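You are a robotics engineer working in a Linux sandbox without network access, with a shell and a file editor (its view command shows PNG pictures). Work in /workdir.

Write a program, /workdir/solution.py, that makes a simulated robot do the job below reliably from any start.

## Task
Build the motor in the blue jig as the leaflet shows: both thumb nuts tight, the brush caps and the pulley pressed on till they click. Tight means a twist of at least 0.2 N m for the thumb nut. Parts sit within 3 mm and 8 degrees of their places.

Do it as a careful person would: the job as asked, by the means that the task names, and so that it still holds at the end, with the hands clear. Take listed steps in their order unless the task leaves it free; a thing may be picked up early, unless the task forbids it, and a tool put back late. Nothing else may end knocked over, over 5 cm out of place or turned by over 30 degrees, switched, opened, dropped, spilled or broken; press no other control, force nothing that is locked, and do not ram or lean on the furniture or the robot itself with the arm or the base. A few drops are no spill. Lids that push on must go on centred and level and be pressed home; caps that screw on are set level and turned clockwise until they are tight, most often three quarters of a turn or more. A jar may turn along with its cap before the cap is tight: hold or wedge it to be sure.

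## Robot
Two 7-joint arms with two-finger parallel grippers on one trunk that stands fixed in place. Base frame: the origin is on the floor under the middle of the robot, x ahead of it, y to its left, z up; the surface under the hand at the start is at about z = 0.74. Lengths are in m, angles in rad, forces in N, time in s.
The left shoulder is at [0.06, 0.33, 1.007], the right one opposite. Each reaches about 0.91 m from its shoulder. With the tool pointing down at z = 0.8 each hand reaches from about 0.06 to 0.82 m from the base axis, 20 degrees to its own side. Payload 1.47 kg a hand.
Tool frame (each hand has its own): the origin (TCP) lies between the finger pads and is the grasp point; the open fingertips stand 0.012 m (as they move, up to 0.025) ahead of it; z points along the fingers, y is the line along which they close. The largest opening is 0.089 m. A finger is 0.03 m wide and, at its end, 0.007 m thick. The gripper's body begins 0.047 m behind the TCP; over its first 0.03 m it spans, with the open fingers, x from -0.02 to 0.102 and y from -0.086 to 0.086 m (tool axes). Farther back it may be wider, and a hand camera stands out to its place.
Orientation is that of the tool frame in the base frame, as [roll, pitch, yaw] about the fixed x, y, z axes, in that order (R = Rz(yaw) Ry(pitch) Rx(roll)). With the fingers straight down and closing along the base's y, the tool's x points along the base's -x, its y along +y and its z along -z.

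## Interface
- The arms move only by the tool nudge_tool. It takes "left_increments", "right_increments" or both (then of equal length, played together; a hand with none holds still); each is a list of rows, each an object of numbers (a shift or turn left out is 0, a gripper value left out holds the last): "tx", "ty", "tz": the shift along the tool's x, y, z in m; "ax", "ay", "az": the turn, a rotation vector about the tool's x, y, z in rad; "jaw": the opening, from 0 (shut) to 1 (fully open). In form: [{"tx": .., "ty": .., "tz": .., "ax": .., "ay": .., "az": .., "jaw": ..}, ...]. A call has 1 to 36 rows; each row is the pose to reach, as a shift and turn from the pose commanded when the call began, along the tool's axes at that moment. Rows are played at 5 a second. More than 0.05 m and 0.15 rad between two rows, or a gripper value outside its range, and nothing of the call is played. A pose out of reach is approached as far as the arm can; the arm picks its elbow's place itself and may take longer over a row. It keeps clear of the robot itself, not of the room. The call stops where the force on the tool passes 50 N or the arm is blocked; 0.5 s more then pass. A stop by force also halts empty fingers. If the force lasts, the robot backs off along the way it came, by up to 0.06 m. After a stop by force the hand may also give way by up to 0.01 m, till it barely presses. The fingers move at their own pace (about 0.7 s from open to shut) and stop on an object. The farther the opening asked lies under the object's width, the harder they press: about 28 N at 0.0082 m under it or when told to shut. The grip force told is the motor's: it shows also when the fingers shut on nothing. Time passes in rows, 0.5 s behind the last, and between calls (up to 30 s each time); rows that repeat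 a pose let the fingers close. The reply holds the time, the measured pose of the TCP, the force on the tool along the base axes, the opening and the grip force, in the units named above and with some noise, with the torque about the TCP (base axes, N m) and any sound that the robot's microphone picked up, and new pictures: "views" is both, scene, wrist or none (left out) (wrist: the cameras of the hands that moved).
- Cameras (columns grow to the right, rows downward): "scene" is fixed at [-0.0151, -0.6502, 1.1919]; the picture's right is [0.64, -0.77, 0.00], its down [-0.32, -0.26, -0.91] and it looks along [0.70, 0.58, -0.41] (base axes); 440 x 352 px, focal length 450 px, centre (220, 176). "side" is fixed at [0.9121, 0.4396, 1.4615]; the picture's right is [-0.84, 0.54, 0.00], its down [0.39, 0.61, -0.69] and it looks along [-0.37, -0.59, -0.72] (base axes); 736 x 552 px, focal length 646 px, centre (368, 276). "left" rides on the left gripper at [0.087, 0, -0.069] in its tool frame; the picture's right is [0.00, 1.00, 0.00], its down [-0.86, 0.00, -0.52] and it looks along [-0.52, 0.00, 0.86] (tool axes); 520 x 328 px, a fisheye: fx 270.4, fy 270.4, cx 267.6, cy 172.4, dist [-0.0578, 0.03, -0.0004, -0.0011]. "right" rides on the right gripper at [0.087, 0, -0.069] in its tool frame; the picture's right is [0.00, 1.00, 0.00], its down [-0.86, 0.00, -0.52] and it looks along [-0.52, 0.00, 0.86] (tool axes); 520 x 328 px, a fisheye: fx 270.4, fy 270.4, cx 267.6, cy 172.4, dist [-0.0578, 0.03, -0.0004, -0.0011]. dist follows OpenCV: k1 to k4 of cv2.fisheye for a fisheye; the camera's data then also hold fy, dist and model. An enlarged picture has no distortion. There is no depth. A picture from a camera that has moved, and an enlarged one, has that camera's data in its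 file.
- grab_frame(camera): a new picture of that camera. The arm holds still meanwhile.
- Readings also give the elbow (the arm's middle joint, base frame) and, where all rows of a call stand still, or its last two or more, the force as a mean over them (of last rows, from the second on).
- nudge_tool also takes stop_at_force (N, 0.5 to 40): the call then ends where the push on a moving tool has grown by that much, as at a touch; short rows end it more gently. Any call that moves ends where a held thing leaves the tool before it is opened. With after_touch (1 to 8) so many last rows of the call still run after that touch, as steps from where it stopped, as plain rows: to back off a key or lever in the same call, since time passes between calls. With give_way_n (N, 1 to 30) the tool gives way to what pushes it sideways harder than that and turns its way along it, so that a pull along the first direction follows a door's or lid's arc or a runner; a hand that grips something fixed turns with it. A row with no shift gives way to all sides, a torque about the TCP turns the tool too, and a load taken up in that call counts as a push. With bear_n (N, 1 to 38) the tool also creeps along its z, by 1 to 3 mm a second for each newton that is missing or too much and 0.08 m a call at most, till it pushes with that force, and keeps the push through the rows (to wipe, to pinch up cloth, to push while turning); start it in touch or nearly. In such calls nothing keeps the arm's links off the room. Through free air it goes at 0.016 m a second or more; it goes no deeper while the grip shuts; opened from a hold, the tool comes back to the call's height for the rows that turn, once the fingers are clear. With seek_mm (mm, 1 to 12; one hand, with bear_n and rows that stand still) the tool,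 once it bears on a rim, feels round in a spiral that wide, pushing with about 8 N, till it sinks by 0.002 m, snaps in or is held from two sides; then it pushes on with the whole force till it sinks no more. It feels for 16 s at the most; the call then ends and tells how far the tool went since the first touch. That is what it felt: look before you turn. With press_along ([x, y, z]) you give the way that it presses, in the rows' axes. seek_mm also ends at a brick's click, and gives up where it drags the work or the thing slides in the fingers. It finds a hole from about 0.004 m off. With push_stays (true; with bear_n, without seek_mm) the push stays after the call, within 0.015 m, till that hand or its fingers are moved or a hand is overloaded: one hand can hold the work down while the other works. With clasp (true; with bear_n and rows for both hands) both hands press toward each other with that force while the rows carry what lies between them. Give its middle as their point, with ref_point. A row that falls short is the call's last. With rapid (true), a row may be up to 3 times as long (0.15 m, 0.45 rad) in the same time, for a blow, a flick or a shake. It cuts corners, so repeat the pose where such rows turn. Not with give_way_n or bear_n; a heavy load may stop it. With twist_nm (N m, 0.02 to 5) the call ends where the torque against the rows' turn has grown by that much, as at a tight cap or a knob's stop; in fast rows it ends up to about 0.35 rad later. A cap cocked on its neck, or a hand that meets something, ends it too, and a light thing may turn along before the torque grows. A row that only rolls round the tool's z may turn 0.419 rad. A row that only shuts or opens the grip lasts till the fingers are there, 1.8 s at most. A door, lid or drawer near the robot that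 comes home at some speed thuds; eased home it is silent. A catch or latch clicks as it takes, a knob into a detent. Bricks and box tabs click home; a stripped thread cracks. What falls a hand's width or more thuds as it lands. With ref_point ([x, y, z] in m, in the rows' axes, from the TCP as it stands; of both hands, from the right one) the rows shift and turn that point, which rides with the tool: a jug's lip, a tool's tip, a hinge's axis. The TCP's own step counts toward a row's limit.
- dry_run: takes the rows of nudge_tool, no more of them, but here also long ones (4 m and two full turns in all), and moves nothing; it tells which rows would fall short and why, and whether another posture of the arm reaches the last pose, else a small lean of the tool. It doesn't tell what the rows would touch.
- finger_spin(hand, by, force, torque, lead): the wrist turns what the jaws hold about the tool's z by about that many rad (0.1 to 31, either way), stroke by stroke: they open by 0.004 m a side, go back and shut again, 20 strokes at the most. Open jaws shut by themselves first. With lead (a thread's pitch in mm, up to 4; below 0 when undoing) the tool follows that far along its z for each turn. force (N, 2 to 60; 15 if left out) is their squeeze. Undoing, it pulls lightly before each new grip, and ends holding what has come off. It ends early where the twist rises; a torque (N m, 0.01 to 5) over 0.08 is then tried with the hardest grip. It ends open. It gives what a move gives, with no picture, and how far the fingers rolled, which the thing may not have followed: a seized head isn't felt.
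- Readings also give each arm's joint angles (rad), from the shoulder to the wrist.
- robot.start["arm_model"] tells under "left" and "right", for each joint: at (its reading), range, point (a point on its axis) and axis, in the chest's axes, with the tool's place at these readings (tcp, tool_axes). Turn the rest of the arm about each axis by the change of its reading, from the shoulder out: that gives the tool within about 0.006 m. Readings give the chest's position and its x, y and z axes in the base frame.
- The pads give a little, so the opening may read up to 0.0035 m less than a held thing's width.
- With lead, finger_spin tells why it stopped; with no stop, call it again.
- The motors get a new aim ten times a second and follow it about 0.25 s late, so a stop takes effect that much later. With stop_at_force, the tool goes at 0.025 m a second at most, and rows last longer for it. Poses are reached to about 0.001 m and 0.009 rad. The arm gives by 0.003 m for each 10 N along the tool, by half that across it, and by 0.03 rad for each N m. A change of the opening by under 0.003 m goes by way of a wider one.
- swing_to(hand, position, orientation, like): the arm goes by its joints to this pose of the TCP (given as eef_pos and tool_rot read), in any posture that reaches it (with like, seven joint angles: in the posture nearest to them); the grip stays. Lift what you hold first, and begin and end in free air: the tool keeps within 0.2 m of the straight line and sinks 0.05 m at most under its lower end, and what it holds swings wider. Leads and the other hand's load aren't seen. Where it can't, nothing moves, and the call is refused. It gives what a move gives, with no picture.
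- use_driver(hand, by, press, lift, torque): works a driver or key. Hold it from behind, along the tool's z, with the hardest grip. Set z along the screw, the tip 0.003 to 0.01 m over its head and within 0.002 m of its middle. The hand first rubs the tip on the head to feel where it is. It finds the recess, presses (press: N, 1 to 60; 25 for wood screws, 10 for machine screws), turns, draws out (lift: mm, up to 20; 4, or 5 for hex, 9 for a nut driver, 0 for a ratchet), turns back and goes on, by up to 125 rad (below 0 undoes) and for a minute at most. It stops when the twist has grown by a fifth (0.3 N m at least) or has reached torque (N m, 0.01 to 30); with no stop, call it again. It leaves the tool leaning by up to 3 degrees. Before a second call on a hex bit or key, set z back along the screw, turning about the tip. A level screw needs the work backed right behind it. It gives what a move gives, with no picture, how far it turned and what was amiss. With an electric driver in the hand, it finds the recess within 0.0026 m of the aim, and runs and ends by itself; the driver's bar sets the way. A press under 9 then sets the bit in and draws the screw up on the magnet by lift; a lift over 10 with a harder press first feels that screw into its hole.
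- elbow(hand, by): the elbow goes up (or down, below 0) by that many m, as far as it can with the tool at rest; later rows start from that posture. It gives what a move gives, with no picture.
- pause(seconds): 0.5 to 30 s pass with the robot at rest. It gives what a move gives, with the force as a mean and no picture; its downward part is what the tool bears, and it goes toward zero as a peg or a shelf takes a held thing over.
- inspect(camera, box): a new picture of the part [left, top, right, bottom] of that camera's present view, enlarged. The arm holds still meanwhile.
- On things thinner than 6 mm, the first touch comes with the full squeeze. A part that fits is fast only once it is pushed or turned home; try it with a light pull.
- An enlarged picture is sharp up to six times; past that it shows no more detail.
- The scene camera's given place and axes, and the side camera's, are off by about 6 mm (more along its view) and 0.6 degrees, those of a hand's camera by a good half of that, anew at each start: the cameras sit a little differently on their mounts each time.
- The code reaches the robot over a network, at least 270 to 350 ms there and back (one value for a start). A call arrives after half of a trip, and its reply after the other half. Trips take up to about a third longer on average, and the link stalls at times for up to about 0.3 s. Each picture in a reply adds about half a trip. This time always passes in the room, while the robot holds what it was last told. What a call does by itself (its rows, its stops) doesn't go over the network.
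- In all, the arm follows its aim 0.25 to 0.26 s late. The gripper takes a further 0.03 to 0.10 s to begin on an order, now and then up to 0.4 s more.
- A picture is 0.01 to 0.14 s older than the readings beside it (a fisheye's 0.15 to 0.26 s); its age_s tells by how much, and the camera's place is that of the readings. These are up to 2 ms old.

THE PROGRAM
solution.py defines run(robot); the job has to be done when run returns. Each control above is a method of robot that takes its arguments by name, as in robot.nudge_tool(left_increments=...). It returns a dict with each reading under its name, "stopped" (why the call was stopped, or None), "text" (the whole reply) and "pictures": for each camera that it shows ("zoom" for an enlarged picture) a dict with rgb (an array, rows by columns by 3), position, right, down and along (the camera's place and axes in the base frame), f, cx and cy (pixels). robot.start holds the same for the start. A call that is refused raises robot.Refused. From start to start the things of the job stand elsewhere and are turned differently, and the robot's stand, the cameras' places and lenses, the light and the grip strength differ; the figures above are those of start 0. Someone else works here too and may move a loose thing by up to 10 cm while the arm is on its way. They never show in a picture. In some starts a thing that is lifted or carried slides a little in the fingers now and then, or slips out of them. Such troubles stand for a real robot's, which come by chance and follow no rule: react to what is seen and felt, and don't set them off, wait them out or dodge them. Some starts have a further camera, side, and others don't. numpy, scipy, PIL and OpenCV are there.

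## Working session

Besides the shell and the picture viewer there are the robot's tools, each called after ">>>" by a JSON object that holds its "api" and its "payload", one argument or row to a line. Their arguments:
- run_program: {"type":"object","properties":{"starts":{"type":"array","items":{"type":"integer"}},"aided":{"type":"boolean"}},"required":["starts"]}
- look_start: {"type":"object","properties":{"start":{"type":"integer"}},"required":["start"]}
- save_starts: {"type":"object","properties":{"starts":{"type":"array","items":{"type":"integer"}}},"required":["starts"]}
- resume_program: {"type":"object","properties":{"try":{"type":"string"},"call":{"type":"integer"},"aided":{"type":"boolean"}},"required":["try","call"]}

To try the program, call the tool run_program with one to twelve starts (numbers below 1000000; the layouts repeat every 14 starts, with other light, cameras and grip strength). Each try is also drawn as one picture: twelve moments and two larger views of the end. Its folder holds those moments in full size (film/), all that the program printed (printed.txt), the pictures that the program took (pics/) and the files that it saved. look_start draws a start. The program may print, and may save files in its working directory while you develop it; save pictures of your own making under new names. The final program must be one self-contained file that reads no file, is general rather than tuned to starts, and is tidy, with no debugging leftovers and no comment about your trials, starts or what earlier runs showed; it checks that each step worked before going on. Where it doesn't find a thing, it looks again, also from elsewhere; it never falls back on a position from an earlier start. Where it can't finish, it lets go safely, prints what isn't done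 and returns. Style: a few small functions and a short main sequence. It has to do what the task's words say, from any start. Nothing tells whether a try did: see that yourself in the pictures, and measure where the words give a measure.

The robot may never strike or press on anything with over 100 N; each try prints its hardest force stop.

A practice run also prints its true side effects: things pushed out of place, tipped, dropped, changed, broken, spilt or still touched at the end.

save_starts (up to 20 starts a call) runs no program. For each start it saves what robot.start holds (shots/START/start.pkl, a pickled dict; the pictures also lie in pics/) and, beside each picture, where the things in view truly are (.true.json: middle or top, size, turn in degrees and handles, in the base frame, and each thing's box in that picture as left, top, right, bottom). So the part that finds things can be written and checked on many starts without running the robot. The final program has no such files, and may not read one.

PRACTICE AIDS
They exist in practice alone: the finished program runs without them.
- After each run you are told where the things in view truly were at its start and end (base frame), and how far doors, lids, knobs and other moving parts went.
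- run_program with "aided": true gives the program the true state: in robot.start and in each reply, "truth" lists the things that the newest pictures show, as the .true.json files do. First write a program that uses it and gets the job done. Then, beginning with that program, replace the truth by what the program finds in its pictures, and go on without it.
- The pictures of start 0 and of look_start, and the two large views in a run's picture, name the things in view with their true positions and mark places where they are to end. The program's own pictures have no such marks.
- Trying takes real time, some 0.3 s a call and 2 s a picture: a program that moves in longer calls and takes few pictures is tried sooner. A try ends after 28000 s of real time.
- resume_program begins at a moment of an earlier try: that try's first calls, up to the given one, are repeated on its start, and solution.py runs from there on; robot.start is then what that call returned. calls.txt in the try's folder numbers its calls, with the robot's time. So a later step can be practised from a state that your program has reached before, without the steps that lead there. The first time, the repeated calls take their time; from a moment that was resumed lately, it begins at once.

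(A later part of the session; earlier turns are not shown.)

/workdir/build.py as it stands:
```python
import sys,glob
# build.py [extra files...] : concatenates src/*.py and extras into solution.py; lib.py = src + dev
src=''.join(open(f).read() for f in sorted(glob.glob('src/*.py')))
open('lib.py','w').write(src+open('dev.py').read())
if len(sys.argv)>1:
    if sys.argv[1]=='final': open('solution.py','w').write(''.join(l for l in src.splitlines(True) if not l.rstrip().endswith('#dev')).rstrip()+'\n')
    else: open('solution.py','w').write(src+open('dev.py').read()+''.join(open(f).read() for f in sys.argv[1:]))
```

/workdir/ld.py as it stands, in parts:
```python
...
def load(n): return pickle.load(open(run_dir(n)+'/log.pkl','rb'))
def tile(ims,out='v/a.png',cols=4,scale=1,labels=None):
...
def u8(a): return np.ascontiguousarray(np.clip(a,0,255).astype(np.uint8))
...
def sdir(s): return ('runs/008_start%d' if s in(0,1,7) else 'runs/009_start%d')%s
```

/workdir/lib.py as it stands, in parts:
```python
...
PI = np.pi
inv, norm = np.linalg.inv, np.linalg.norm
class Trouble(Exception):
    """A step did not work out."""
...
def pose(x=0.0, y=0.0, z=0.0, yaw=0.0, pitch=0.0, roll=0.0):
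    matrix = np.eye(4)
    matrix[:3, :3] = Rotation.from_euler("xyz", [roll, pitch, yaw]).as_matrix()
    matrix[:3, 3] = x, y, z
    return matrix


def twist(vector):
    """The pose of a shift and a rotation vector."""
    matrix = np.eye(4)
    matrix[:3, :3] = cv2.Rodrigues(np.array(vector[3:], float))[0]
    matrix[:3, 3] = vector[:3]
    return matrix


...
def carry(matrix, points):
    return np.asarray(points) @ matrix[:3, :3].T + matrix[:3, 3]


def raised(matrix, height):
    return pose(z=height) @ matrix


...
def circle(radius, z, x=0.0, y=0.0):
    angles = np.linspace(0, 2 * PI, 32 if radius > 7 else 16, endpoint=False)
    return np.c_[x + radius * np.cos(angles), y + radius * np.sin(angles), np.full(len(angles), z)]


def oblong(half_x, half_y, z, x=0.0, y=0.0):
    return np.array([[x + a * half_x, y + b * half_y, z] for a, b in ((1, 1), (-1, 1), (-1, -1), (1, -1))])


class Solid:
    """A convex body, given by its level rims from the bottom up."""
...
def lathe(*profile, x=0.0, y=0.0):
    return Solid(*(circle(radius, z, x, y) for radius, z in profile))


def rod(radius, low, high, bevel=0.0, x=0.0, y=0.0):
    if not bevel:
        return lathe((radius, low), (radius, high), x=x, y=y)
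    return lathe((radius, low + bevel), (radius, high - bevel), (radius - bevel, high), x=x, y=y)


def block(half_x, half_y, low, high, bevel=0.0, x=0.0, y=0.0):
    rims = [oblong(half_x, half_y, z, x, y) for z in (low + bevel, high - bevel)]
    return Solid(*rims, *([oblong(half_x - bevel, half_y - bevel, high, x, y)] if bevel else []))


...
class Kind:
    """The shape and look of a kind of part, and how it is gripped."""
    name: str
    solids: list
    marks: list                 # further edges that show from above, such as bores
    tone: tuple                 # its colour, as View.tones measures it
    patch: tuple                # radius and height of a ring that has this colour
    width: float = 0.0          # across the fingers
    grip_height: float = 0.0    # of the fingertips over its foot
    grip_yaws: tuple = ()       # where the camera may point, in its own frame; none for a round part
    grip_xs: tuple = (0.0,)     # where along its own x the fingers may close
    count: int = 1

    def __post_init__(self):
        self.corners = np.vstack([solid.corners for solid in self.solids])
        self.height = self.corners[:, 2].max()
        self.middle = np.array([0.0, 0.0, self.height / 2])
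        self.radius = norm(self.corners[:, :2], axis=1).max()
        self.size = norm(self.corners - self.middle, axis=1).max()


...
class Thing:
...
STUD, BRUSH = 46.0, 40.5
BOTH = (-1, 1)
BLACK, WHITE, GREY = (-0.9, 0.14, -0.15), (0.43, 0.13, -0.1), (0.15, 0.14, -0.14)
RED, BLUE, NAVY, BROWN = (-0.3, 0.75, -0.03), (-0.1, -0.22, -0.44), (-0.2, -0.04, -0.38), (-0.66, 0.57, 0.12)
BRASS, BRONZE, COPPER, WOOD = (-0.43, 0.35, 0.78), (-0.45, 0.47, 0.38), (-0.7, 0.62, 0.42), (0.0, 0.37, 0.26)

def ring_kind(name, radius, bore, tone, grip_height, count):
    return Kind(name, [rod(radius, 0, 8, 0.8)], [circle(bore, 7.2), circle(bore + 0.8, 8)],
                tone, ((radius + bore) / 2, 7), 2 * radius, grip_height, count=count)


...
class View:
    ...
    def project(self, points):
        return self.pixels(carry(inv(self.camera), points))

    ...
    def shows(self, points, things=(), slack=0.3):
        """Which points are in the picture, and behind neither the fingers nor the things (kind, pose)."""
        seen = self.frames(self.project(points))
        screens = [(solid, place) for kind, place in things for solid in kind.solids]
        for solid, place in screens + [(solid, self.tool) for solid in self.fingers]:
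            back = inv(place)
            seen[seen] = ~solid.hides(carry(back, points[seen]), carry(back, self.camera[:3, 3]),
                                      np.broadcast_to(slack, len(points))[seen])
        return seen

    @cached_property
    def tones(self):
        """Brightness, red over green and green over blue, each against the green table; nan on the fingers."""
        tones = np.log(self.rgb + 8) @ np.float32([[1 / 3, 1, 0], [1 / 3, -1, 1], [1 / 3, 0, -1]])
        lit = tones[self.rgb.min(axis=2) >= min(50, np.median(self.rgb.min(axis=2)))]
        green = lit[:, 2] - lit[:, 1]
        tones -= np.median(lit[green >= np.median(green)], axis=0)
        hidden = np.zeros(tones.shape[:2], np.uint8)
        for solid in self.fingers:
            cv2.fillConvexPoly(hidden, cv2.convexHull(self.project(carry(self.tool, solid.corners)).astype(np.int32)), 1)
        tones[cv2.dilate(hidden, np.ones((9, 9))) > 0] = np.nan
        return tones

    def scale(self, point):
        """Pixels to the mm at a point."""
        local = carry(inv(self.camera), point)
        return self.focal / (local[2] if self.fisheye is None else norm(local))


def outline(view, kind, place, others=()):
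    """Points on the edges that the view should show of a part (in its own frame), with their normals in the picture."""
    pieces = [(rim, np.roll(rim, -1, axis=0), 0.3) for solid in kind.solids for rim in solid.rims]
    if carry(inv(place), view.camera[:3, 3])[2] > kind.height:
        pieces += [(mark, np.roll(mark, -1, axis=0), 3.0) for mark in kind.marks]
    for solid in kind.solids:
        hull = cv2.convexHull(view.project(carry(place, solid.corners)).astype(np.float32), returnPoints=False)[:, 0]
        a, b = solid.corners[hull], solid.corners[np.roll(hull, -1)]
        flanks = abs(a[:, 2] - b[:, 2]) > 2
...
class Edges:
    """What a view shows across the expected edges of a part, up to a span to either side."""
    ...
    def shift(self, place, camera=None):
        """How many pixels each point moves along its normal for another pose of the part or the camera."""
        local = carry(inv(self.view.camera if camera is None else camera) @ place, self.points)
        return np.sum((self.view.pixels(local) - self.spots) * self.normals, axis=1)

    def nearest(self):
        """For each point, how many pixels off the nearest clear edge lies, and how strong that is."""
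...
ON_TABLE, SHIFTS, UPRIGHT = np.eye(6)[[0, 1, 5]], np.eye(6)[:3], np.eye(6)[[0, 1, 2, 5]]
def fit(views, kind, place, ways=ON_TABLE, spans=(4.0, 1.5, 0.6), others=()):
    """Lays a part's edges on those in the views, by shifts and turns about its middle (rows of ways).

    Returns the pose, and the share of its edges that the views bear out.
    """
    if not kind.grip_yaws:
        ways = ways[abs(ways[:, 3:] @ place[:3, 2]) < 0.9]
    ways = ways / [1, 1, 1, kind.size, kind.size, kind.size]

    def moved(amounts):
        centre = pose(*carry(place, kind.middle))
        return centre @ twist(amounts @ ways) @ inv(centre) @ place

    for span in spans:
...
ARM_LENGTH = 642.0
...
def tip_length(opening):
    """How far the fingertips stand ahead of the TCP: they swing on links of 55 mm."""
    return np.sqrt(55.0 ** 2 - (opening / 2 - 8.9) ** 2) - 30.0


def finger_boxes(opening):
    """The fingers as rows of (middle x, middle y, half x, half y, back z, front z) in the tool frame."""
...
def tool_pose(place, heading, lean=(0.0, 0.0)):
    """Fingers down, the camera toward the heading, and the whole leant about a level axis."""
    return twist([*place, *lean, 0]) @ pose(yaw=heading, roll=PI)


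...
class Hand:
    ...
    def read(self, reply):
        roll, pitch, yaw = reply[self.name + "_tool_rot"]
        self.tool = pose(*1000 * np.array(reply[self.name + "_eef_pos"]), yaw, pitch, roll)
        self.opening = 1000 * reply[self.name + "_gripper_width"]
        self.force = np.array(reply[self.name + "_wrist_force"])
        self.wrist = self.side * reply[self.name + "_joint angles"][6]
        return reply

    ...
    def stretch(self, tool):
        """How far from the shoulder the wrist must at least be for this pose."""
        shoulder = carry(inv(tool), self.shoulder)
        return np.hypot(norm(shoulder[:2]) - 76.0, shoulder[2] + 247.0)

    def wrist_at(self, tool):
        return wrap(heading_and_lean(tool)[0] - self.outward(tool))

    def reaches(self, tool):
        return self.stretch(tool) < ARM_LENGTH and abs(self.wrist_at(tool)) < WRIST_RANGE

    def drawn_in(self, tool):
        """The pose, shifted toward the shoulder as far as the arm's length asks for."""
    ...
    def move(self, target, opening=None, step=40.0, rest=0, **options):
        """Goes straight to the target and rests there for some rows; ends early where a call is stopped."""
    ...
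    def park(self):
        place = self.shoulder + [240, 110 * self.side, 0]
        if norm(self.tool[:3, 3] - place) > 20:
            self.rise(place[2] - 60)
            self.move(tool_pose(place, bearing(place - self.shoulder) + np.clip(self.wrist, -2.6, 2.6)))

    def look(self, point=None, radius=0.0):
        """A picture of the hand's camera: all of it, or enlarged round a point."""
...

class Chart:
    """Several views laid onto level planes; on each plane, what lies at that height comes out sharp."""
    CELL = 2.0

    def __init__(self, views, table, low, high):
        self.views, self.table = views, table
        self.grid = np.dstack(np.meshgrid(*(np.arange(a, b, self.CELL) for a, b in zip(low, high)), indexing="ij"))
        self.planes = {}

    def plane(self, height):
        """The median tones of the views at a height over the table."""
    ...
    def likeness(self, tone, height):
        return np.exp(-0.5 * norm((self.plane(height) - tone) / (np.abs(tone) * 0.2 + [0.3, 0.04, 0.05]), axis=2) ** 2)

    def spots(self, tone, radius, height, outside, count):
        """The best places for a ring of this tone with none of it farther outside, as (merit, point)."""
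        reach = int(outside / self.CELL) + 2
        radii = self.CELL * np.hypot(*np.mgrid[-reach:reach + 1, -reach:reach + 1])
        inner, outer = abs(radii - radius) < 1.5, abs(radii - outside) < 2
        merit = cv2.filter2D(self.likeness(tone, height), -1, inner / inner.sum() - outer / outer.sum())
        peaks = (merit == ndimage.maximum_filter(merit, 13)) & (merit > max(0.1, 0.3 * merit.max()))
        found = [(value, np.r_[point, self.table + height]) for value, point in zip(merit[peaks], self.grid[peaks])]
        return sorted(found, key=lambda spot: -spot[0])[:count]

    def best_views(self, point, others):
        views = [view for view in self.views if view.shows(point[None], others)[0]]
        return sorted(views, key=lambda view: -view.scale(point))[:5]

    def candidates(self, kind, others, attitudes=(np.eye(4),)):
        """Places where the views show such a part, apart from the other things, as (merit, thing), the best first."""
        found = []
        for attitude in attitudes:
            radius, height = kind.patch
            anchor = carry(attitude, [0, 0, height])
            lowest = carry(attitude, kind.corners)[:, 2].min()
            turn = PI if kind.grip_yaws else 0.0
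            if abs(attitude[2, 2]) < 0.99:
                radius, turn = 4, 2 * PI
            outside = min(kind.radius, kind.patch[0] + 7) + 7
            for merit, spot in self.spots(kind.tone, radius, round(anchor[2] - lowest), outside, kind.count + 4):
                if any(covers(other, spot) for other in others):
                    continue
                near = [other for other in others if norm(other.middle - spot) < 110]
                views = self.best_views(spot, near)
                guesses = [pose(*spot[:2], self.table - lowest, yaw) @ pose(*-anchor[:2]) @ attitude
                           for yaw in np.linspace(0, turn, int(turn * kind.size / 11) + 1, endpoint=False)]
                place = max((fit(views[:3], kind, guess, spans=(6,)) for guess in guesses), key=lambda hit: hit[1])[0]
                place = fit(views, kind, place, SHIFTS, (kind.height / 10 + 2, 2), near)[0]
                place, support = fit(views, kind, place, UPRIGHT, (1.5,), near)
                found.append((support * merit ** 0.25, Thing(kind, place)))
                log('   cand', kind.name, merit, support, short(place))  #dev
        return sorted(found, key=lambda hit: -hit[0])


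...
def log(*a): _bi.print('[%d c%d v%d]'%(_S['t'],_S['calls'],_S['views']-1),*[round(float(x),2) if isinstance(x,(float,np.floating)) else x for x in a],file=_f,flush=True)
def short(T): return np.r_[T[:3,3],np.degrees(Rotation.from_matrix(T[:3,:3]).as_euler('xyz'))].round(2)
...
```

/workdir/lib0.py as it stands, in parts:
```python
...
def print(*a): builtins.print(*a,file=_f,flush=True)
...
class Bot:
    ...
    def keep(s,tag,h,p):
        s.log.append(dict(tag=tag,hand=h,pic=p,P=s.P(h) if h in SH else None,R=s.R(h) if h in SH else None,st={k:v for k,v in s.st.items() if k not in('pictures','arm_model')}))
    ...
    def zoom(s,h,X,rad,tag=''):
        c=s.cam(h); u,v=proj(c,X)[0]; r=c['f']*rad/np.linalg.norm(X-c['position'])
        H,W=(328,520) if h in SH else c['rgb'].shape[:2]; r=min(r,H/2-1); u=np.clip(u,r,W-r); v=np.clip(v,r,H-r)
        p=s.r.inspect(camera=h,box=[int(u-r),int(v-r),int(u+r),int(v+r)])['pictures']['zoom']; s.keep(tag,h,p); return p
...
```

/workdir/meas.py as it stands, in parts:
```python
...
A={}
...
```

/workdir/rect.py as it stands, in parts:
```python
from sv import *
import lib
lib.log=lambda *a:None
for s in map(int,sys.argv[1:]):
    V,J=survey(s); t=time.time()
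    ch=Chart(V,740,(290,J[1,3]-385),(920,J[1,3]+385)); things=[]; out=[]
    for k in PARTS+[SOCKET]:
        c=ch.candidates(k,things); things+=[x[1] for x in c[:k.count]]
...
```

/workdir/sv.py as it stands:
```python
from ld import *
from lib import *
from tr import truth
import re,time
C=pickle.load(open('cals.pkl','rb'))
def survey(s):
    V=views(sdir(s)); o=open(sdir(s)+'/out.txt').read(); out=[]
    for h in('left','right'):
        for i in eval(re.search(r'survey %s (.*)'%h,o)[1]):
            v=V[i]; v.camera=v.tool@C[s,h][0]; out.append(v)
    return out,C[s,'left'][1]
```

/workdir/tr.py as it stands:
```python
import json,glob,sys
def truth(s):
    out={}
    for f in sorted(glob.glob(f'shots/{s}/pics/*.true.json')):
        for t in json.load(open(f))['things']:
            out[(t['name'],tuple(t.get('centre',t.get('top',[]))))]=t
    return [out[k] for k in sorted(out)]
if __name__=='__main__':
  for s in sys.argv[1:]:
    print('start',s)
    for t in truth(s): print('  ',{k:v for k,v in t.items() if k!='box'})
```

View /workdir/v/a.png

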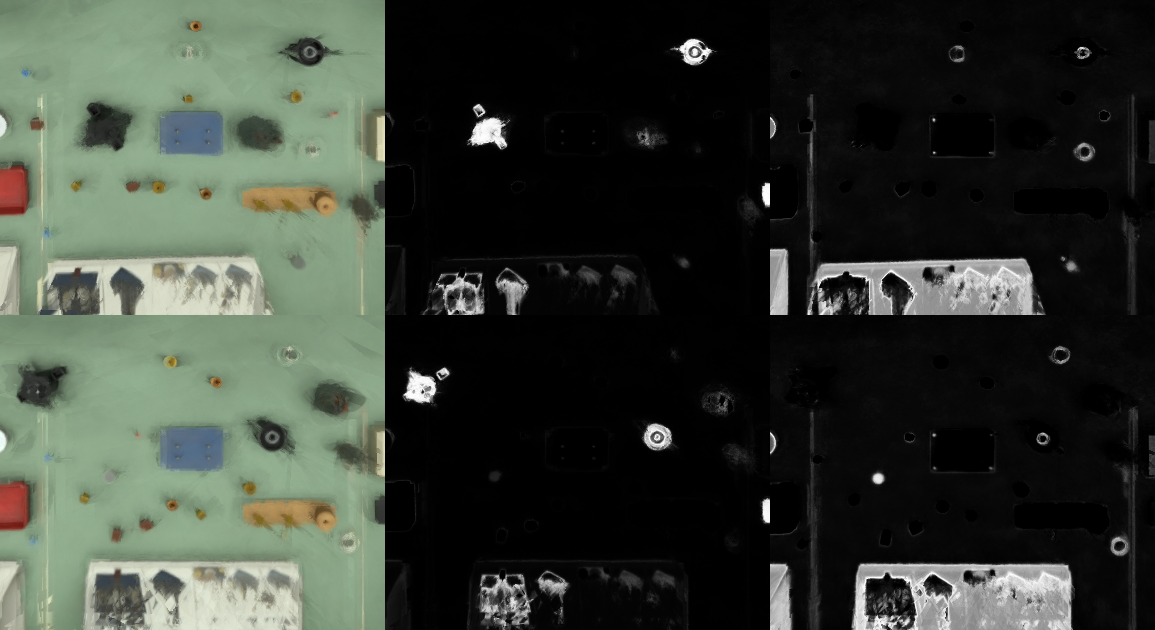

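```bash
cd /workdir && cat > t.py <<'E'
from ld import *
fs=sorted(glob.glob('runs/00[345]_start0/pics/*zoom.png'))
print(len(fs))
tile([cv2.resize(np.array(Image.open(f).convert('RGB')),(150,150),interpolation=cv2.INTER_AREA) for f in fs],cols=9,labels=[f[7]+':'+f[-12:-9] for f in fs])
E
python3 t.py
```

```text
29
```

View /workdir/v/a.png

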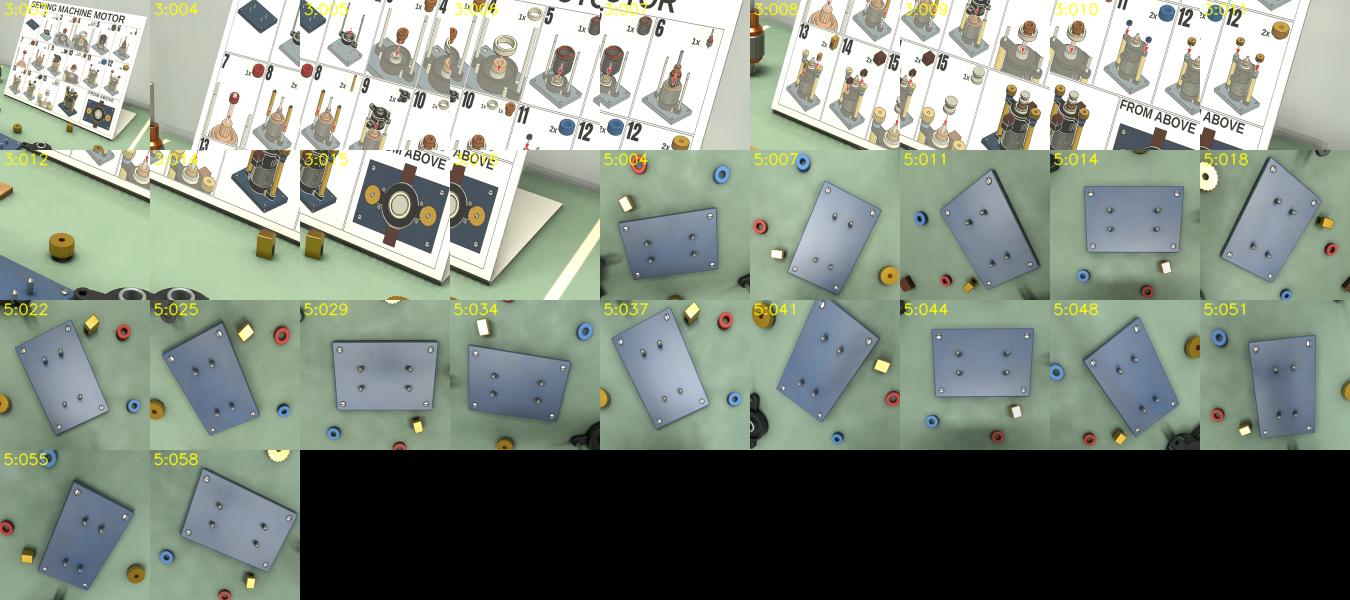

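```bash
cd /workdir && cat > t.py <<'E'
from meas import *
a=np.array(Image.open('runs/003_start0/pics/008_zoom.png').convert('RGB')); h,w=a.shape[:2]
print(list(A))
ims=[cv2.resize(a[int(h*.13):int(h*.75),int(w*.22):int(w*.84)],(800,800),interpolation=cv2.INTER_CUBIC)]
c=[p['rgb'] for k in A if 'cart' in k for p in A[k]][:4]
c=[cv2.resize(x,(400,400)) for x in c]; c+=c[:4-len(c)]
ims.append(np.vstack([np.hstack(c[:2]),np.hstack(c[2:4])]))
tile(ims)
E
python3 t.py
```

```text
['open', 'grip', 'top', 'cart', 'nut', 'washer', 'raw', 'cap', 'pulley', 'bush', 'oil', 'field', 'bell', 'stud', 'studtip', 'sleeve', 'holder', 'arm', 'armS', 'leaf']
```

View /workdir/v/a.png

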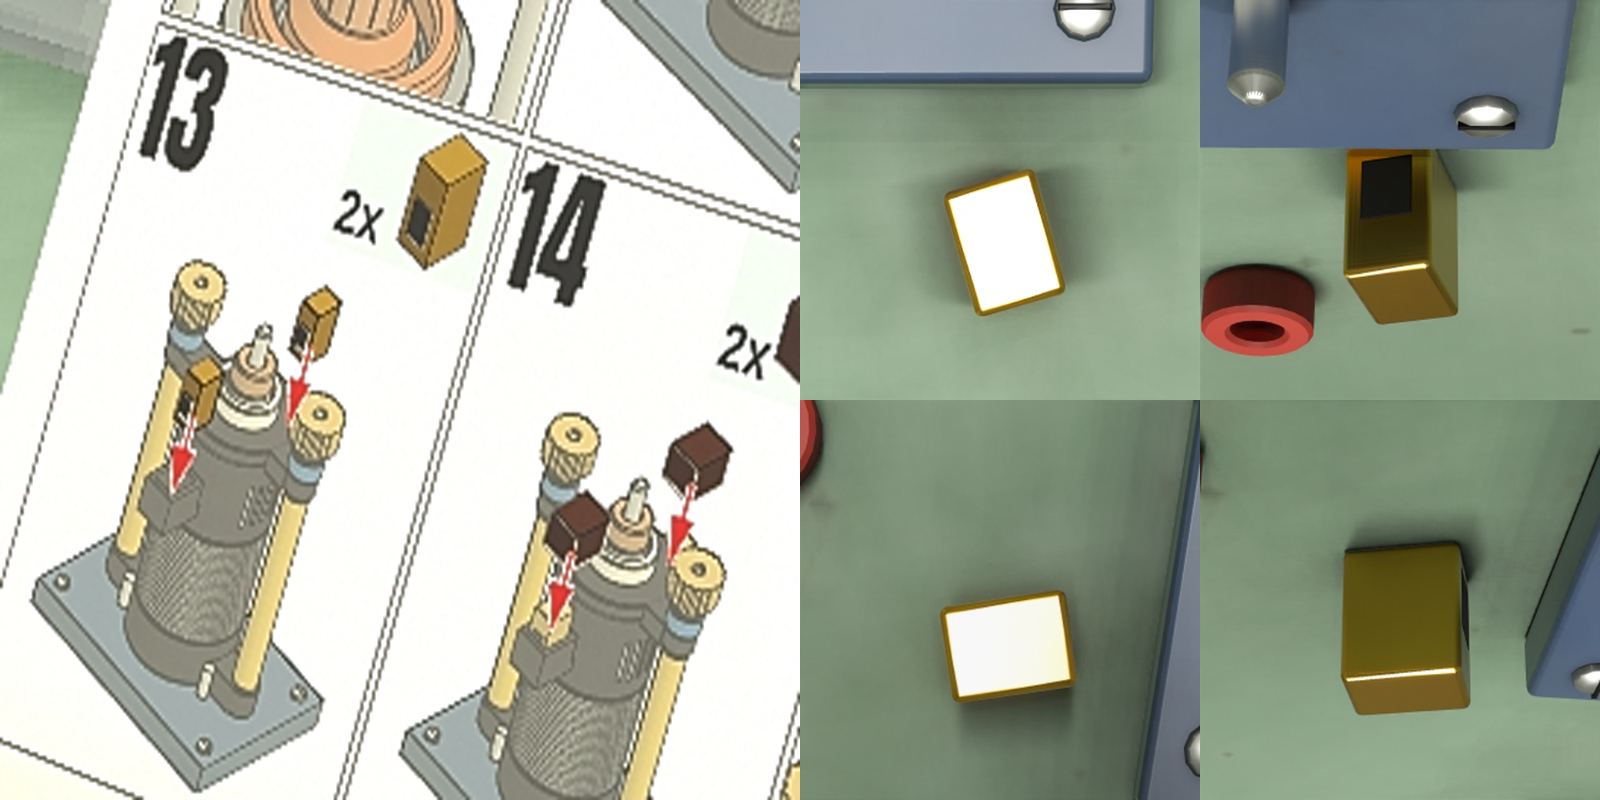

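```bash
cd /workdir && cat > t.py <<'E'
from sv import *
ims=[];lab=[]
for s in (0,2,4,8):
    V,J=survey(s)
    for q in truth(s):
        if q['name']!='brush cartridge': continue
        c=np.array(q['centre'])*1e3; y=np.radians(q['yaw']); n=np.array([-np.sin(y),np.cos(y),0])
        for sg in(1,-1):
            v=max((v for v in V if v.shows(c[None])[0]),key=lambda v:sg*n@(v.camera[:3,3]-c)/norm(v.camera[:3,3]-c)**2)
            ims.append(cv2.resize(cv2.getRectSubPix(u8(v.rgb),(32,32),tuple(v.project(c[None])[0])),(160,160),interpolation=cv2.INTER_CUBIC)); lab.append('%d %+d'%(s,sg))
tile(ims,cols=8,labels=lab)
E
python3 t.py; cat > t.py <<'E'
from meas import *
print(len(A['leaf']),len(A['top']))
tile([p['rgb'] for p in A['leaf']][:8],out='v/b.png',cols=4,scale=.75)
E
python3 t.py
```

```text
1 6
```

View /workdir/v/a.png

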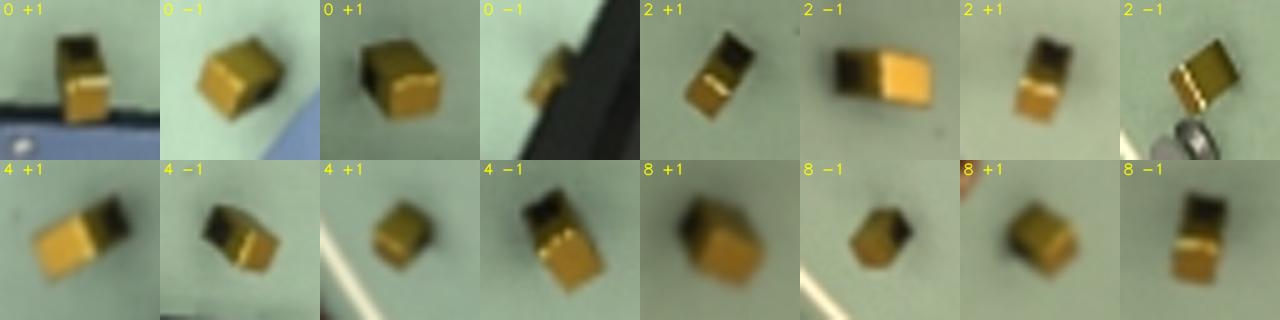

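```bash
cd /workdir && python3 - <<'E'
p='src/b_parts.py'; s=open(p).read()
a=s.index('    patch: tuple'); b=s.index('    def __post_init__')
s=s[:a]+'''    patch: tuple                # inner radius, outer radius and height of a ring that has this colour
    band: tuple = (0, 0)        # between which heights the fingers may hold it
    holds: tuple = ()           # the ways to hold it: width, place along its x, direction of the hand's camera
    turns: int = 24             # how many turns about its z look alike; 24 stands for a round part
    count: int = 1

'''+s[b:]
a=s.index('def ring_kind')
s=s[:a]+'''def ring_kind(name, radius, bore, tone, count):
    return Kind(name, [rod(radius, 0, 8, 0.8)], [circle(bore, 7.2), circle(bore + 0.8, 8)],
                tone, (bore + 0.5, radius - 0.5, 7), (1.7, 8), [(2 * radius, 0, 0)], count=count)


JIG = Kind("jig", [block(65, 42, 0, 10, 0.9)],
           [circle(3.9, 10, 57 * a, 34 * b) for a in BOTH for b in BOTH], NAVY, (0, 70, 7), turns=2)
SOCKET = Kind("socket", [rod(19, 5, 24, 1)], [circle(4.6, 23), circle(5.6, 24)], WOOD, (6, 18, 20))
STUDDED_BELL = Kind(
    "studded end bell",
    [rod(29, 0, 18, 0.6), Solid(*(np.vstack([circle(7.5, z, STUD)[np.r_[24:32, 0:9]], circle(7.5, z, -STUD)[8:25]])
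                                  for z in (0.5, 9.7)))]
    + [lathe((3, 10), (3, 118.5), (1.8, 120), x=STUD * side) for side in BOTH],
    [circle(25.5, 17.7), circle(11.7, 17), circle(8.5, 17)], BLACK, (13, 28, 14),
    (88, 120), [(6, STUD * side, PI / 2) for side in BOTH], turns=2)
TOP_BELL = Kind(
    "top end bell",
    [rod(29, 0, 39, 0.6), rod(12, 38, 49, 1)] + [solid for side in BOTH for solid in (
        rod(8, 31, 39, x=STUD * side), block(6.5, 7.5, 31, 39, x=34.5 * side),
        block(9.3, 11.3, 6, 21.7, y=BRUSH * side))],
    [circle(8.5, 48)] + [mark for side in BOTH for mark in (
        circle(4.1, 39, STUD * side), oblong(6.6, 8.6, 21.7, y=BRUSH * side))], BLACK, (13, 28, 36),
    (24, 39), [(58, 0, 0)], turns=2)
BUSH = Kind("bronze bush", [rod(8, 0.5, 9), rod(11, 9, 18, 1)], [circle(4.4, 17), circle(5.6, 18)],
            BRONZE, (4, 10, 14), (10.5, 18), [(22, 0, 0)], count=2)
OIL_RING = ring_kind("oil ring", 17.5, 12.6, WHITE, 2)
COLLAR = ring_kind("thrust collar", 9, 4.5, RED, 1)
WASHER = ring_kind("thick washer", 9, 3.6, BLUE, 2)
FIELD_RING = Kind("field ring", [rod(29, 6, 46, 0.6), rod(24.5, 0, 52, 1.5)], [circle(18.7, 50.5), circle(20, 52)],
                  COPPER, (19, 24, 52), (20, 46), [(58, 0, 0)])
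ARMATURE = Kind(
    "armature",
    [rod(4, 0, 118, 1), lathe((16.5, 18), (17.5, 19), (17.5, 47), (16.5, 48)), lathe((11, 12), (15, 16), (15, 18)),
     lathe((15, 48), (15, 51), (10, 56)), rod(10, 55, 72, 0.8)], [], COPPER, (0, 10, 64), (57.5, 72), [(20, 0, 0)])
SLEEVE = Kind("stud sleeve", [rod(6.5, 0, 79, 0.8)], [circle(3.6, 78.2), circle(4.4, 79)],
              BRASS, (0, 6, 64), (55, 79), [(13, 0, 0)], count=2)
NUT = Kind("thumb nut", [rod(12.6, 4, 15), rod(9, 0, 4)], [circle(3.35, 15)],
           BRASS, (4, 12, 14), (6, 15), [(26, 0, 0)], count=2)
CARTRIDGE = Kind("brush cartridge", [block(8, 6, 0, 20, 0.8)], [],
                 BRASS, (0, 6, 14), (13, 20), [(12, 0, 0), (16, 0, PI / 2)], turns=2, count=2)
CAP = Kind("brush cap", [block(11.3, 9.3, 0, 14, 0.8)], [],
           BROWN, (0, 9, 7), (2, 14), [(18.6, 0, 0), (22.6, 0, PI / 2)], turns=2, count=2)
PULLEY = Kind("pulley", [lathe((12, 0), (12, 3), (8, 7)), rod(8, 7, 9), lathe((8, 9), (12, 13), (12, 16))], [],
              GREY, (0, 11, 14), (1.7, 16), [(24, 0, 0)])
PARTS = [STUDDED_BELL, TOP_BELL, FIELD_RING, SLEEVE, OIL_RING, NUT, BUSH, CARTRIDGE, CAP, COLLAR, WASHER, PULLEY,
         ARMATURE]


'''
open(p,'w').write(s)
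p='src/c_view.py'; s=open(p).read()
s=s.replace("    if not kind.grip_yaws:","    if kind.turns > 2:")
open(p,'w').write(s)
p='src/a_geom.py'; s=open(p).read()
s=s.replace("    return lathe((radius, low + bevel), (radius, high - bevel)","    return lathe((radius - bevel, low), (radius, low + bevel), (radius, high - bevel)") if 0 else s
open(p,'w').write(s)
p='src/e_find.py'; s=open(p).read()
a=s.index('    def spots'); b=s.index('    def best_views')
s=s[:a]+'''    @cached_property
    def clutter(self):
        """Where anything stands on the table."""
        tones = self.plane(7)
        strange = (norm(tones[..., 1:], axis=2) > 0.1) | (tones[..., 0] < -0.8)
        return cv2.morphologyEx(np.uint8(ndimage.binary_fill_holes(strange)), cv2.MORPH_OPEN, disc(3))

    @cached_property
    def leaflets(self):
        """Where the leaflets stand: they are far wider than all else, and mostly pale."""
        wide = cv2.morphologyEx(self.clutter, cv2.MORPH_OPEN, np.ones((11, 31)))
        labels, count = ndimage.label(wide)
        pale = ndimage.mean(self.likeness(GREY, 7) > 0.3, labels, np.arange(count + 1)) > 0.25
        return (pale[labels] * wide) > 0

    def spots(self, tone, inner, outer, height, count):
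        """The best places for a ring of this tone with none of it farther outside, as (merit, point)."""
        reach = int(outer / self.CELL) + 7
        radii = self.CELL * np.hypot(*np.mgrid[-reach:reach + 1, -reach:reach + 1])
        ring, around = (radii >= inner) & (radii <= outer), abs(radii - outer - 8) < 4
        merit = cv2.filter2D(self.likeness(tone, height), -1, ring / ring.sum() - around / around.sum())
        merit[self.leaflets] = 0
        peaks = (merit == ndimage.maximum_filter(merit, 13)) & (merit > max(0.08, 0.25 * merit.max()))
        found = [(value, np.r_[point, self.table + height]) for value, point in zip(merit[peaks], self.grid[peaks])]
        return sorted(found, key=lambda spot: -spot[0])[:count]

'''+s[b:]
s=s.replace('''            radius, height = kind.patch
''','''            inner, outer, height = kind.patch
''').replace("PI if kind.grip_yaws else 0.0","PI if kind.turns == 2 else 0.0").replace('''                radius, turn = 4, 2 * PI
            outside = min(kind.radius, kind.patch[0] + 7) + 7
''','''                inner, turn = 0, 2 * PI
''').replace("self.spots(kind.tone, radius, round(anchor[2] - lowest), outside, kind.count + 4)","self.spots(kind.tone, inner, outer, round(anchor[2] - lowest), kind.count + 4)")
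s=s.replace("lowest = carry(attitude, kind.corners)[:, 2].min()","lowest = min(0.0, carry(attitude, kind.corners)[:, 2].min())")
s=s.replace('''class Chart:''','''def disc(radius):
    return np.uint8(np.hypot(*np.mgrid[-radius:radius + 1, -radius:radius + 1]) < radius + 0.5)


class Chart:''')
s+='''def find_jig(hands):
    """Roughly where the blue jig is: from the first pictures, else from more of them."""
    views = [hand.first_view for hand in hands]
    for y in (150, 400, None):
        spots = Chart(views, ROUGH_TABLE, (250, -700), (900, 700)).spots(JIG.tone, *JIG.patch, 1)
        log('jig', spots)  #dev
        if spots and spots[0][0] > 0.3:
            return pose(*spots[0][1][:2], ROUGH_TABLE)
        for hand in hands if y else ():
            hand.move(tool_pose((520, y * hand.side, ROUGH_TABLE + 260), 2.4 * hand.side), rest=1)
            views.append(hand.look())
            hand.park()
    raise Trouble("the blue jig was not found")


def views_round(hand, jig):
    """Enlarged pictures of the jig from all sides, with the jig in different places of the lens."""
    views, middle = [], carry(jig, JIG.middle)
    outward, way = hand.outward(jig), np.copysign(1, hand.wrist)
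    for turn, lean, sight, distance in (
            (2.7, (0, 0), (0, 0.05), 290), (1.7, (0.3, -0.15), (0.45, -0.25), 270), (0.7, (0, -0.4), (-0.4, -0.3), 300),
            (-0.4, (0, -0.15), (0, 0), 270), (-1.5, (-0.3, -0.15), (0, -0.35), 250),
            (-2.6, (0, -0.35), (-0.45, -0.2), 330), (-2.7, (0, 0), (0.4, -0.3), 260)):
        tool = tool_pose((0, 0, 0), outward + way * turn, pose(yaw=outward)[:2, :2] @ lean)
        ray = np.r_[sight, 1.0]
        tool[:3, 3] = middle - carry(tool @ hand.mount, distance * ray / norm(ray))
        tool[2, 3] = max(tool[2, 3], jig[2, 3] + 185)
        hand.move(hand.drawn_in(tool), rest=2)
        views.append(hand.look(middle, 95))
    return views


def calibrate(albums, jig):
    """Finds how each camera truly sits on its hand, from that hand's views of the jig. Returns the jig's pose."""
    pairs = [(index, view) for index, album in enumerate(albums.values()) for view in album]
    views = [view for _, view in pairs]
    jig = max((fit(views[::4], JIG, jig @ pose(yaw=yaw), spans=(20, 6)) for yaw in np.arange(0, PI, PI / 8)),
              key=lambda hit: sum(fit([view], JIG, hit[0], spans=(8,))[1] for view in views[::4]))[0]
    places = [fit([view], JIG, fit([view], JIG, jig, spans=(16, 6))[0], UPRIGHT, (5, 2))[0] for view in views]
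    mounts = [hand.mount for hand in albums]
    for loss in ("soft_l1", "cauchy", "cauchy"):
        found = [(index, Edges(view, JIG, place, 0.4)) for (index, view), place in zip(pairs, places)]
        found = [(index, edges, *edges.nearest()) for index, edges in found if len(edges.points) >= 20]

        def corrected(x):
            return jig @ pose(*x[:4]), [mount @ twist(change) for mount, change in zip(mounts, x[4:].reshape(-1, 6))]

        def misfit(x):
            place, seats = corrected(x)
            return np.concatenate([(edges.shift(place, edges.view.tool @ seats[index]) - offsets) * (strength > 0.2)
                                   for index, edges, offsets, strength in found])

        jig, mounts = corrected(least_squares(misfit, np.zeros(4 + 6 * len(mounts)), loss=loss, f_scale=0.7,
                                              x_scale="jac").x)
        places = [jig] * len(views)
        for index, view in pairs:
            view.camera = view.tool @ mounts[index]
    if min(fit(album, JIG, jig, spans=())[1] for album in albums.values()) < 0.5:
        raise Trouble("the pictures of the jig do not agree")
    for hand, mount in zip(albums, mounts):
        hand.mount = mount
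    return jig


'''
s=s.replace("def disc(radius):","ROUGH_TABLE = 740.0\n\n\ndef disc(radius):")
open(p,'w').write(s)
E
python3 build.py; cat > t.py <<'E'
from sv import *
import lib
class H: pass
for s in map(int,sys.argv[1:]):
    V=views(sdir(s)); o=open(sdir(s)+'/out.txt').read(); al={}
    for k,h in enumerate(('left','right')):
        x=H(); x.first_view=V[k]; al[x]=[V[i] for i in eval(re.search(r'cal %s (.*)'%h,o)[1])]; x.mount=inv(al[x][0].tool)@al[x][0].camera
    t=time.time()
    try: J=find_jig(list(al))
    except AttributeError: print(s,'nojig'); continue
    J=calibrate(al,J); print(s,short(J),round(time.time()-t))
E
export OMP_NUM_THREADS=1 OPENBLAS_NUM_THREADS=1; (python3 t.py 0 1 2 3 4 5 6 7 8 9 10 11 12 13 > o1 2>&1 &  python3 rect.py 4 8 9 13 12 >o2 2>&1; wait; cat o1 o2)
```

```text
[0 c0 v-1] jig [(np.float64(0.5186673057494463), array([ 568., -142.,  747.]))]
0 [ 563.96 -144.84  740.21    0.      0.     90.09] 7
[0 c0 v-1] jig [(np.float64(0.23693238001917352), array([564., -40., 747.]))]
1 nojig
[0 c0 v-1] jig [(np.float64(0.5370576911416378), array([566., -94., 747.]))]
2 [563.84 -94.38 739.58   0.     0.    90.11] 4
[0 c0 v-1] jig [(np.float64(0.5292619294213993), array([558., -44., 747.]))]
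3 [564.18 -45.03 740.24   0.     0.    90.02] 4
[0 c0 v-1] jig [(np.float64(0.5328150549655815), array([560.,   4., 747.]))]
4 [563.95   5.29 739.75   0.     0.    90.01] 5
[0 c0 v-1] jig [(np.float64(0.3957700855376109), array([564.,  56., 747.]))]
5 [563.91  55.36 740.35   0.     0.    90.18] 5
[0 c0 v-1] jig [(np.float64(0.5408805449046915), array([568.,  58., 747.]))]
6 [563.8   54.93 739.87   0.     0.    90.03] 4
[0 c0 v-1] jig [(np.float64(0.533472812202641), array([ 564., -100.,  747.]))]
7 [564.05 -94.74 739.68   0.     0.    90.09] 4
[0 c0 v-1] jig [(np.float64(0.5368445545297026), array([ 566., -146.,  747.]))]
8 [ 564.29 -144.6   739.77    0.      0.     90.07] 4
[0 c0 v-1] jig [(np.float64(0.5263293548213642), array([570.,   4., 747.]))]
9 [564.12   5.43 740.09   0.     0.    90.05] 5
[0 c0 v-1] jig [(np.float64(0.5563119399672279), array([ 614., -196.,  747.]))]
10 [ 613.96 -194.42  739.99    0.      0.     90.09] 4
[0 c0 v-1] jig [(np.float64(0.4541544267262241), array([562., -92., 747.]))]
11 [564.2  -94.73 740.08   0.     0.    90.06] 4
[0 c0 v-1] jig [(np.float64(0.5544487671985862), array([616.,   6., 747.]))]
12 [614.04   5.52 739.79   0.     0.    90.06] 4
[0 c0 v-1] jig [(np.float64(0.5106754669263401), array([562.,   8., 747.]))]
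13 [563.94   5.15 740.02   0.     0.    90.14] 4
4 25  end bell .73|.37 e1;  end bell .74|.19 e1; ield ring .72|.21 e1; ud sleeve .74 .71|- e1,1; oil ring .82 .79|- e1,0; thumb nut .82 .78|.30 e1,333; onze bush .78 .74|.25 e1,1; cartridge .82 .81|- e0,1; brush cap .86 .84|- ez-0,z-0; st collar .73|.39 e1; ck washer .85 .74|- e1,1; pulley .60|.36 ez1; armature .56|- e1; socket .73|.27 ez0
8 21  end bell .75|.29 e2;  end bell .62|.13 e0; ield ring .68|.24 e1; ud sleeve .77 .74|- e1,1; oil ring .81 .79|- e1,1; thumb nut .86 .76|.25 e303,1; onze bush .73 .73|.26 e1,1; cartridge .77 .76|- e1,1; brush cap .85 .79|- ez0,z0; st collar .76|.33 e1; ck washer .79 .74|- e0,1; pulley .83|.36 ez1; armature .66|- e1; socket .74|.28 ez0
9 25  end bell .78|.31 e1;  end bell .70|.21 e0; ield ring .69|.18 e1; ud sleeve .79 .73|- e1,1; oil ring .79 .74|.17 e1,1; thumb nut .86 .81|.33 e0,544; onze bush .80 .75|.27 e2,1; cartridge .76 .76|- e1,2; brush cap .87 .86|- ez-1,z-1; st collar .80|.35 e1; ck washer .82 .74|- e1,1; pulley .83|.35 ez-0; armature .67|- e1; socket .76|.31 ez0
13 25  end bell .81|.32 e1;  end bell .70|.24 e1; ield ring .71|.25 e1; ud sleeve .82 .80|- e2,1; oil ring .84 .80|- e1,1; thumb nut .87 .81|.32 e1,231; onze bush .79 .79|.30 e0,1; cartridge .84 .77|- e2,1; brush cap .89 .84|- ez-1,z-1; st collar .61|.30 e2; ck washer .83 .82|- e1,1; pulley .80|.42 ez-1; armature .64|- e1; socket .74|.30 ez0
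12 22  end bell .80|.29 e2;  end bell .67|.18 e3; ield ring .70|.21 e1; ud sleeve .76 .74|- e1,1; oil ring .87 .78|- e1,1; thumb nut .84 .79|.32 e126,2; onze bush .79 .76|.32 e1,0; cartridge .79 .74|- e0,1; brush cap .84 .78|- ez1,z2; st collar .67|.34 e1; ck washer .82 .80|- e2,1; pulley .86|.40 ez-1; armature .64|- e1; socket .78|.28 ez-1
```

```bash
cd /workdir && cat > src/f_plan.py <<'E'
# ---------------------------------------------------------------- planning

def box_points(x, y, half_x, half_y, back, front, step=3.0):
    """Points all over the surface of a box."""
    axes = [np.linspace(low, high, int((high - low) / step) + 2)
            for low, high in ((x - half_x, x + half_x), (y - half_y, y + half_y), (back, front))]
    points = np.stack(np.meshgrid(*axes, indexing="ij"), axis=-1)
    skin = np.ones(points.shape[:3], bool)
    skin[1:-1, 1:-1, 1:-1] = False
    return points[skin]


@cache
def gripper_points(width, opening):
    """The room that the gripper takes while its fingers go from an opening to a width, in the tool frame."""
    boxes = [(0, 0, 20, 50, -77, -47, 5), (0, 0, 37, 52, -170, -77, 6), (0, 0, 48, 48, -300, -170, 12),
             (-45, 0, 13, 17, -127, -85, 5), (89, 0, 15, 15, -100, -65, 5), (65, 0, 30, 10, -135, -100, 6)]
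    return np.vstack([box_points(*box) for box in boxes + finger_boxes(width) + finger_boxes(opening)])


class Relief:
    """The heights of all that stands on the table, to tell how much room there is for a hand that comes from above."""
    MARGINS = (1, 3, 6, 12)

    def __init__(self, corner, ground, things):
        self.corner = corner
        heights = ground.copy()
        for kind, place in things:
            for solid in kind.solids:
                points = carry(place, solid.corners)
                cells = np.rint(points[:, 1::-1] - corner[::-1]).astype(np.int32)
                shadow = cv2.fillConvexPoly(np.zeros(ground.shape, np.uint8), cv2.convexHull(cells), 1) > 0
                heights[shadow] = np.maximum(heights[shadow], points[:, 2].max())
        self.layers = [cv2.dilate(heights, disc(margin)) for margin in self.MARGINS]

    def room(self, points):
        """How many of the margins the points keep."""
        cells = np.clip(np.rint(points[:, :2] - self.corner).astype(int), 0, np.array(self.layers[0].shape) - 1)
        for kept, layer in enumerate(self.layers):
            if np.any(points[:, 2] < layer[cells[:, 0], cells[:, 1]] + 0.8):
                return kept
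        return len(self.layers)


def ground_of(chart, things):
    """The table's heights, mm by mm, with all that is not one of the things: leaflets, the rack, other people's work."""
    unknown = chart.clutter.copy()
    for kind, place in things:
        cells = np.int32((carry(place, kind.corners)[:, 1::-1] - chart.grid[0, 0, ::-1]) / chart.CELL)
        shadow = cv2.fillConvexPoly(np.zeros_like(unknown), cv2.convexHull(cells), 1)
        unknown[cv2.dilate(shadow, disc(int(3 + min(kind.height, 50) / 5))) > 0] = 0
    unknown = cv2.morphologyEx(unknown, cv2.MORPH_OPEN, disc(5))
    heights = np.where(unknown, 10 + 2 * chart.CELL * ndimage.distance_transform_edt(unknown), 0).clip(0, 120)
    rack = cv2.morphologyEx(np.uint8(chart.likeness(WOOD, 7) > 0.1), cv2.MORPH_CLOSE, disc(8))
    heights[cv2.morphologyEx(rack, cv2.MORPH_OPEN, np.ones((15, 15))) > 0] = 7
    behind = np.cumsum(np.cumsum(chart.leaflets, axis=0) > 0, axis=0) * chart.CELL
    heights = np.maximum(heights, np.minimum(3 * behind, 290))
    return np.float32(np.kron(heights, np.ones((2, 2))) + chart.table)


def grip_on(kind, hold, lean, shift, stances):
    """The tool's pose in the part's frame, for a lean about the closing line, and how deep the pads reach.

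    The fingertips go as deep as the part's band allows, and stay off the table in each stance of the part.
    """
    _, x, yaw = hold
    low, high = kind.band
    grip = pose(x, 0, (low + high) / 2, yaw, -lean, PI)
    depth = (high - low) / 2
    for stance in stances:
        up = stance[2, :3]
        floor = low if up[2] > 0.9 else (kind.corners @ up).min() + 1.7
        along, _, ahead = up @ grip[:3, :3]
        depth = min(depth, (up @ grip[:3, 3] - floor - 15 * abs(along) - along * shift) / max(-ahead, 1e-3))
    return grip @ pose(-shift, 0, depth - tip_length(hold[0])), depth


@dataclass
class Plan:
    """Which hand takes a part, how, and where to."""
    cost: float
    hand: Hand
    width: float
    grip: np.ndarray
    start: np.ndarray
    goal: np.ndarray


PICK_GAP, RELEASE_GAP = 10.0, 5.0
TRAVEL_HEIGHT = 160.0
LEANS = np.radians([0, 10, -10, 20, -20, 30, -30, 40, 50, 60])


def look_alikes(kind, place):
    return [place @ pose(yaw=yaw) for yaw in np.linspace(0, 2 * PI, kind.turns, endpoint=False)]


def stance_cost(hand, relief, table, place, grip, width, gap):
    """What speaks against holding a part like this at a place; infinite where it cannot be done."""
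    tool = place @ grip
    high = raised(tool, max(0.0, table + TRAVEL_HEIGHT - place[2, 3]))
    if abs(tool[2, 1]) > 0.05 or tool[2, 2] > -0.45 or not (hand.reaches(tool) and hand.reaches(high)):
        return np.inf
    cost = (np.inf, 3.0, 1.2, 0.4, 0.0)[relief.room(carry(tool, gripper_points(width, width + gap)))]
    sight = np.linspace(carry(tool, hand.mount[:3, 3]), carry(tool, [0, 0, tip_length(width) - 4]), 50)[:-6]
    cost += (2.0, 0.6, 0.3, 0.1, 0.0)[relief.room(sight)]
    return cost + (hand.wrist_at(tool) / PI) ** 4 + 2 * (hand.stretch(high) / ARM_LENGTH) ** 6


def plan_move(hands, relief, table, thing, goals, leans=LEANS, holds=None):
    """The best way to take a thing to one of the goals, or None."""
    kind, best = thing.kind, None
    ends = [look_alikes(kind, thing.place), [alike for goal in goals for alike in look_alikes(kind, goal)]]
    for lean, hold, hand in itertools.product(leans, holds or kind.holds, hands):
        for shift in (-np.sign(lean) * np.array([8, 12]) if lean else (0, 7, -7)):
            grip, depth = grip_on(kind, hold, lean, shift, [thing.place, goals[0]])
            cost, places = 5 * abs(lean) + abs(shift) / 8 + 3 * (1 - 2 * depth / np.ptp(kind.band)), []
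            for end, gap in zip(ends, (PICK_GAP, RELEASE_GAP)):
                if cost < (best.cost if best else np.inf):
                    costs = [stance_cost(hand, relief, table, place, grip, hold[0], gap) for place in end]
                    cost += min(costs)
                    places.append(end[np.argmin(costs)])
            if cost < (best.cost if best else np.inf):
                best = Plan(cost, hand, hold[0], grip, *places)
    return best


E
cat > mk.py <<'E'
from sv import *
import lib
lib.log=lambda *a:None
for s in map(int,sys.argv[1:]):
    V,J=survey(s)
    ch=Chart(V,740,(290,J[1,3]-460),(920,J[1,3]+460)); things=[]
    for k in PARTS+[SOCKET]:
        c=[x for x in ch.candidates(k,things) if x[0]>.5 and abs(x[1].middle[1]-J[1,3])<385]
        if not c and k is ARMATURE: c=ch.candidates(k,things,[pose(pitch=PI/2)]); print(s,'lying',[(x[0],short(x[1].place),x[1].middle) for x in c[:2]])
        if len(c)!=k.count: print(s,k.name,len(c))
        things+=[x[1] for x in c[:k.count]]
    things.append(Thing(JIG,J))
    pickle.dump((ch.grid[0,0],ground_of(ch,things),[(t.kind.name,t.place) for t in things]),open('v/w%d.pkl'%s,'wb'))
E
python3 build.py; export OMP_NUM_THREADS=1 OPENBLAS_NUM_THREADS=1; (python3 mk.py 0 1 2 3 4 5 6 > o1 2>&1 &  python3 mk.py 7 8 9 10 11 12 13 >o2 2>&1; wait; cat o1 o2); python3 tr.py 7 | grep armat
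cat > wl.py <<'E'
from sv import *
K={k.name:k for k in PARTS+[SOCKET,JIG]}
def world(s):
    c,g,t=pickle.load(open('v/w%d.pkl'%s,'rb')); return c,g,[Thing(K[n],p) for n,p in t]
E
cat > t.py <<'E'
from wl import *
ims=[]
for s in range(14):
    c,g,t=world(s); r=Relief(c,g,t).layers[0]; f=lambda h:u8(255*((h-740).clip(0)/200)**.4)
    ims.append(np.dstack([f(r),f(g),f(g)]))
tile(ims,scale=.4,labels=range(14))
E
python3 t.py
```

```text
Traceback (most recent call last):
  File "/workdir/mk.py", line 1, in <module>
    from sv import *
  File "/workdir/sv.py", line 2, in <module>
    from lib import *
  File "/workdir/lib.py", line 680, in <module>
    @cache
     ^^^^^
NameError: name 'cache' is not defined. Did you mean: 'lathe'?
Traceback (most recent call last):
  File "/workdir/mk.py", line 1, in <module>
    from sv import *
  File "/workdir/sv.py", line 2, in <module>
    from lib import *
  File "/workdir/lib.py", line 680, in <module>
    @cache
     ^^^^^
NameError: name 'cache' is not defined. Did you mean: 'lathe'?
   {'name': 'armature', 'centre': [0.787, 0.227, 0.757], 'size': [0.035, 0.035, 0.118], 'yaw': 124.0, 'tilt': 90, 'foot_top_z': [0.733, 0.781]}Traceback (most recent call last):
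  File "/workdir/t.py", line 1, in <module>
    from wl import *
  File "/workdir/wl.py", line 1, in <module>
    from sv import *
  File "/workdir/sv.py", line 2, in <module>
    from lib import *
  File "/workdir/lib.py", line 680, in <module>
    @cache
     ^^^^^
NameError: name 'cache' is not defined. Did you mean: 'lathe'?
```

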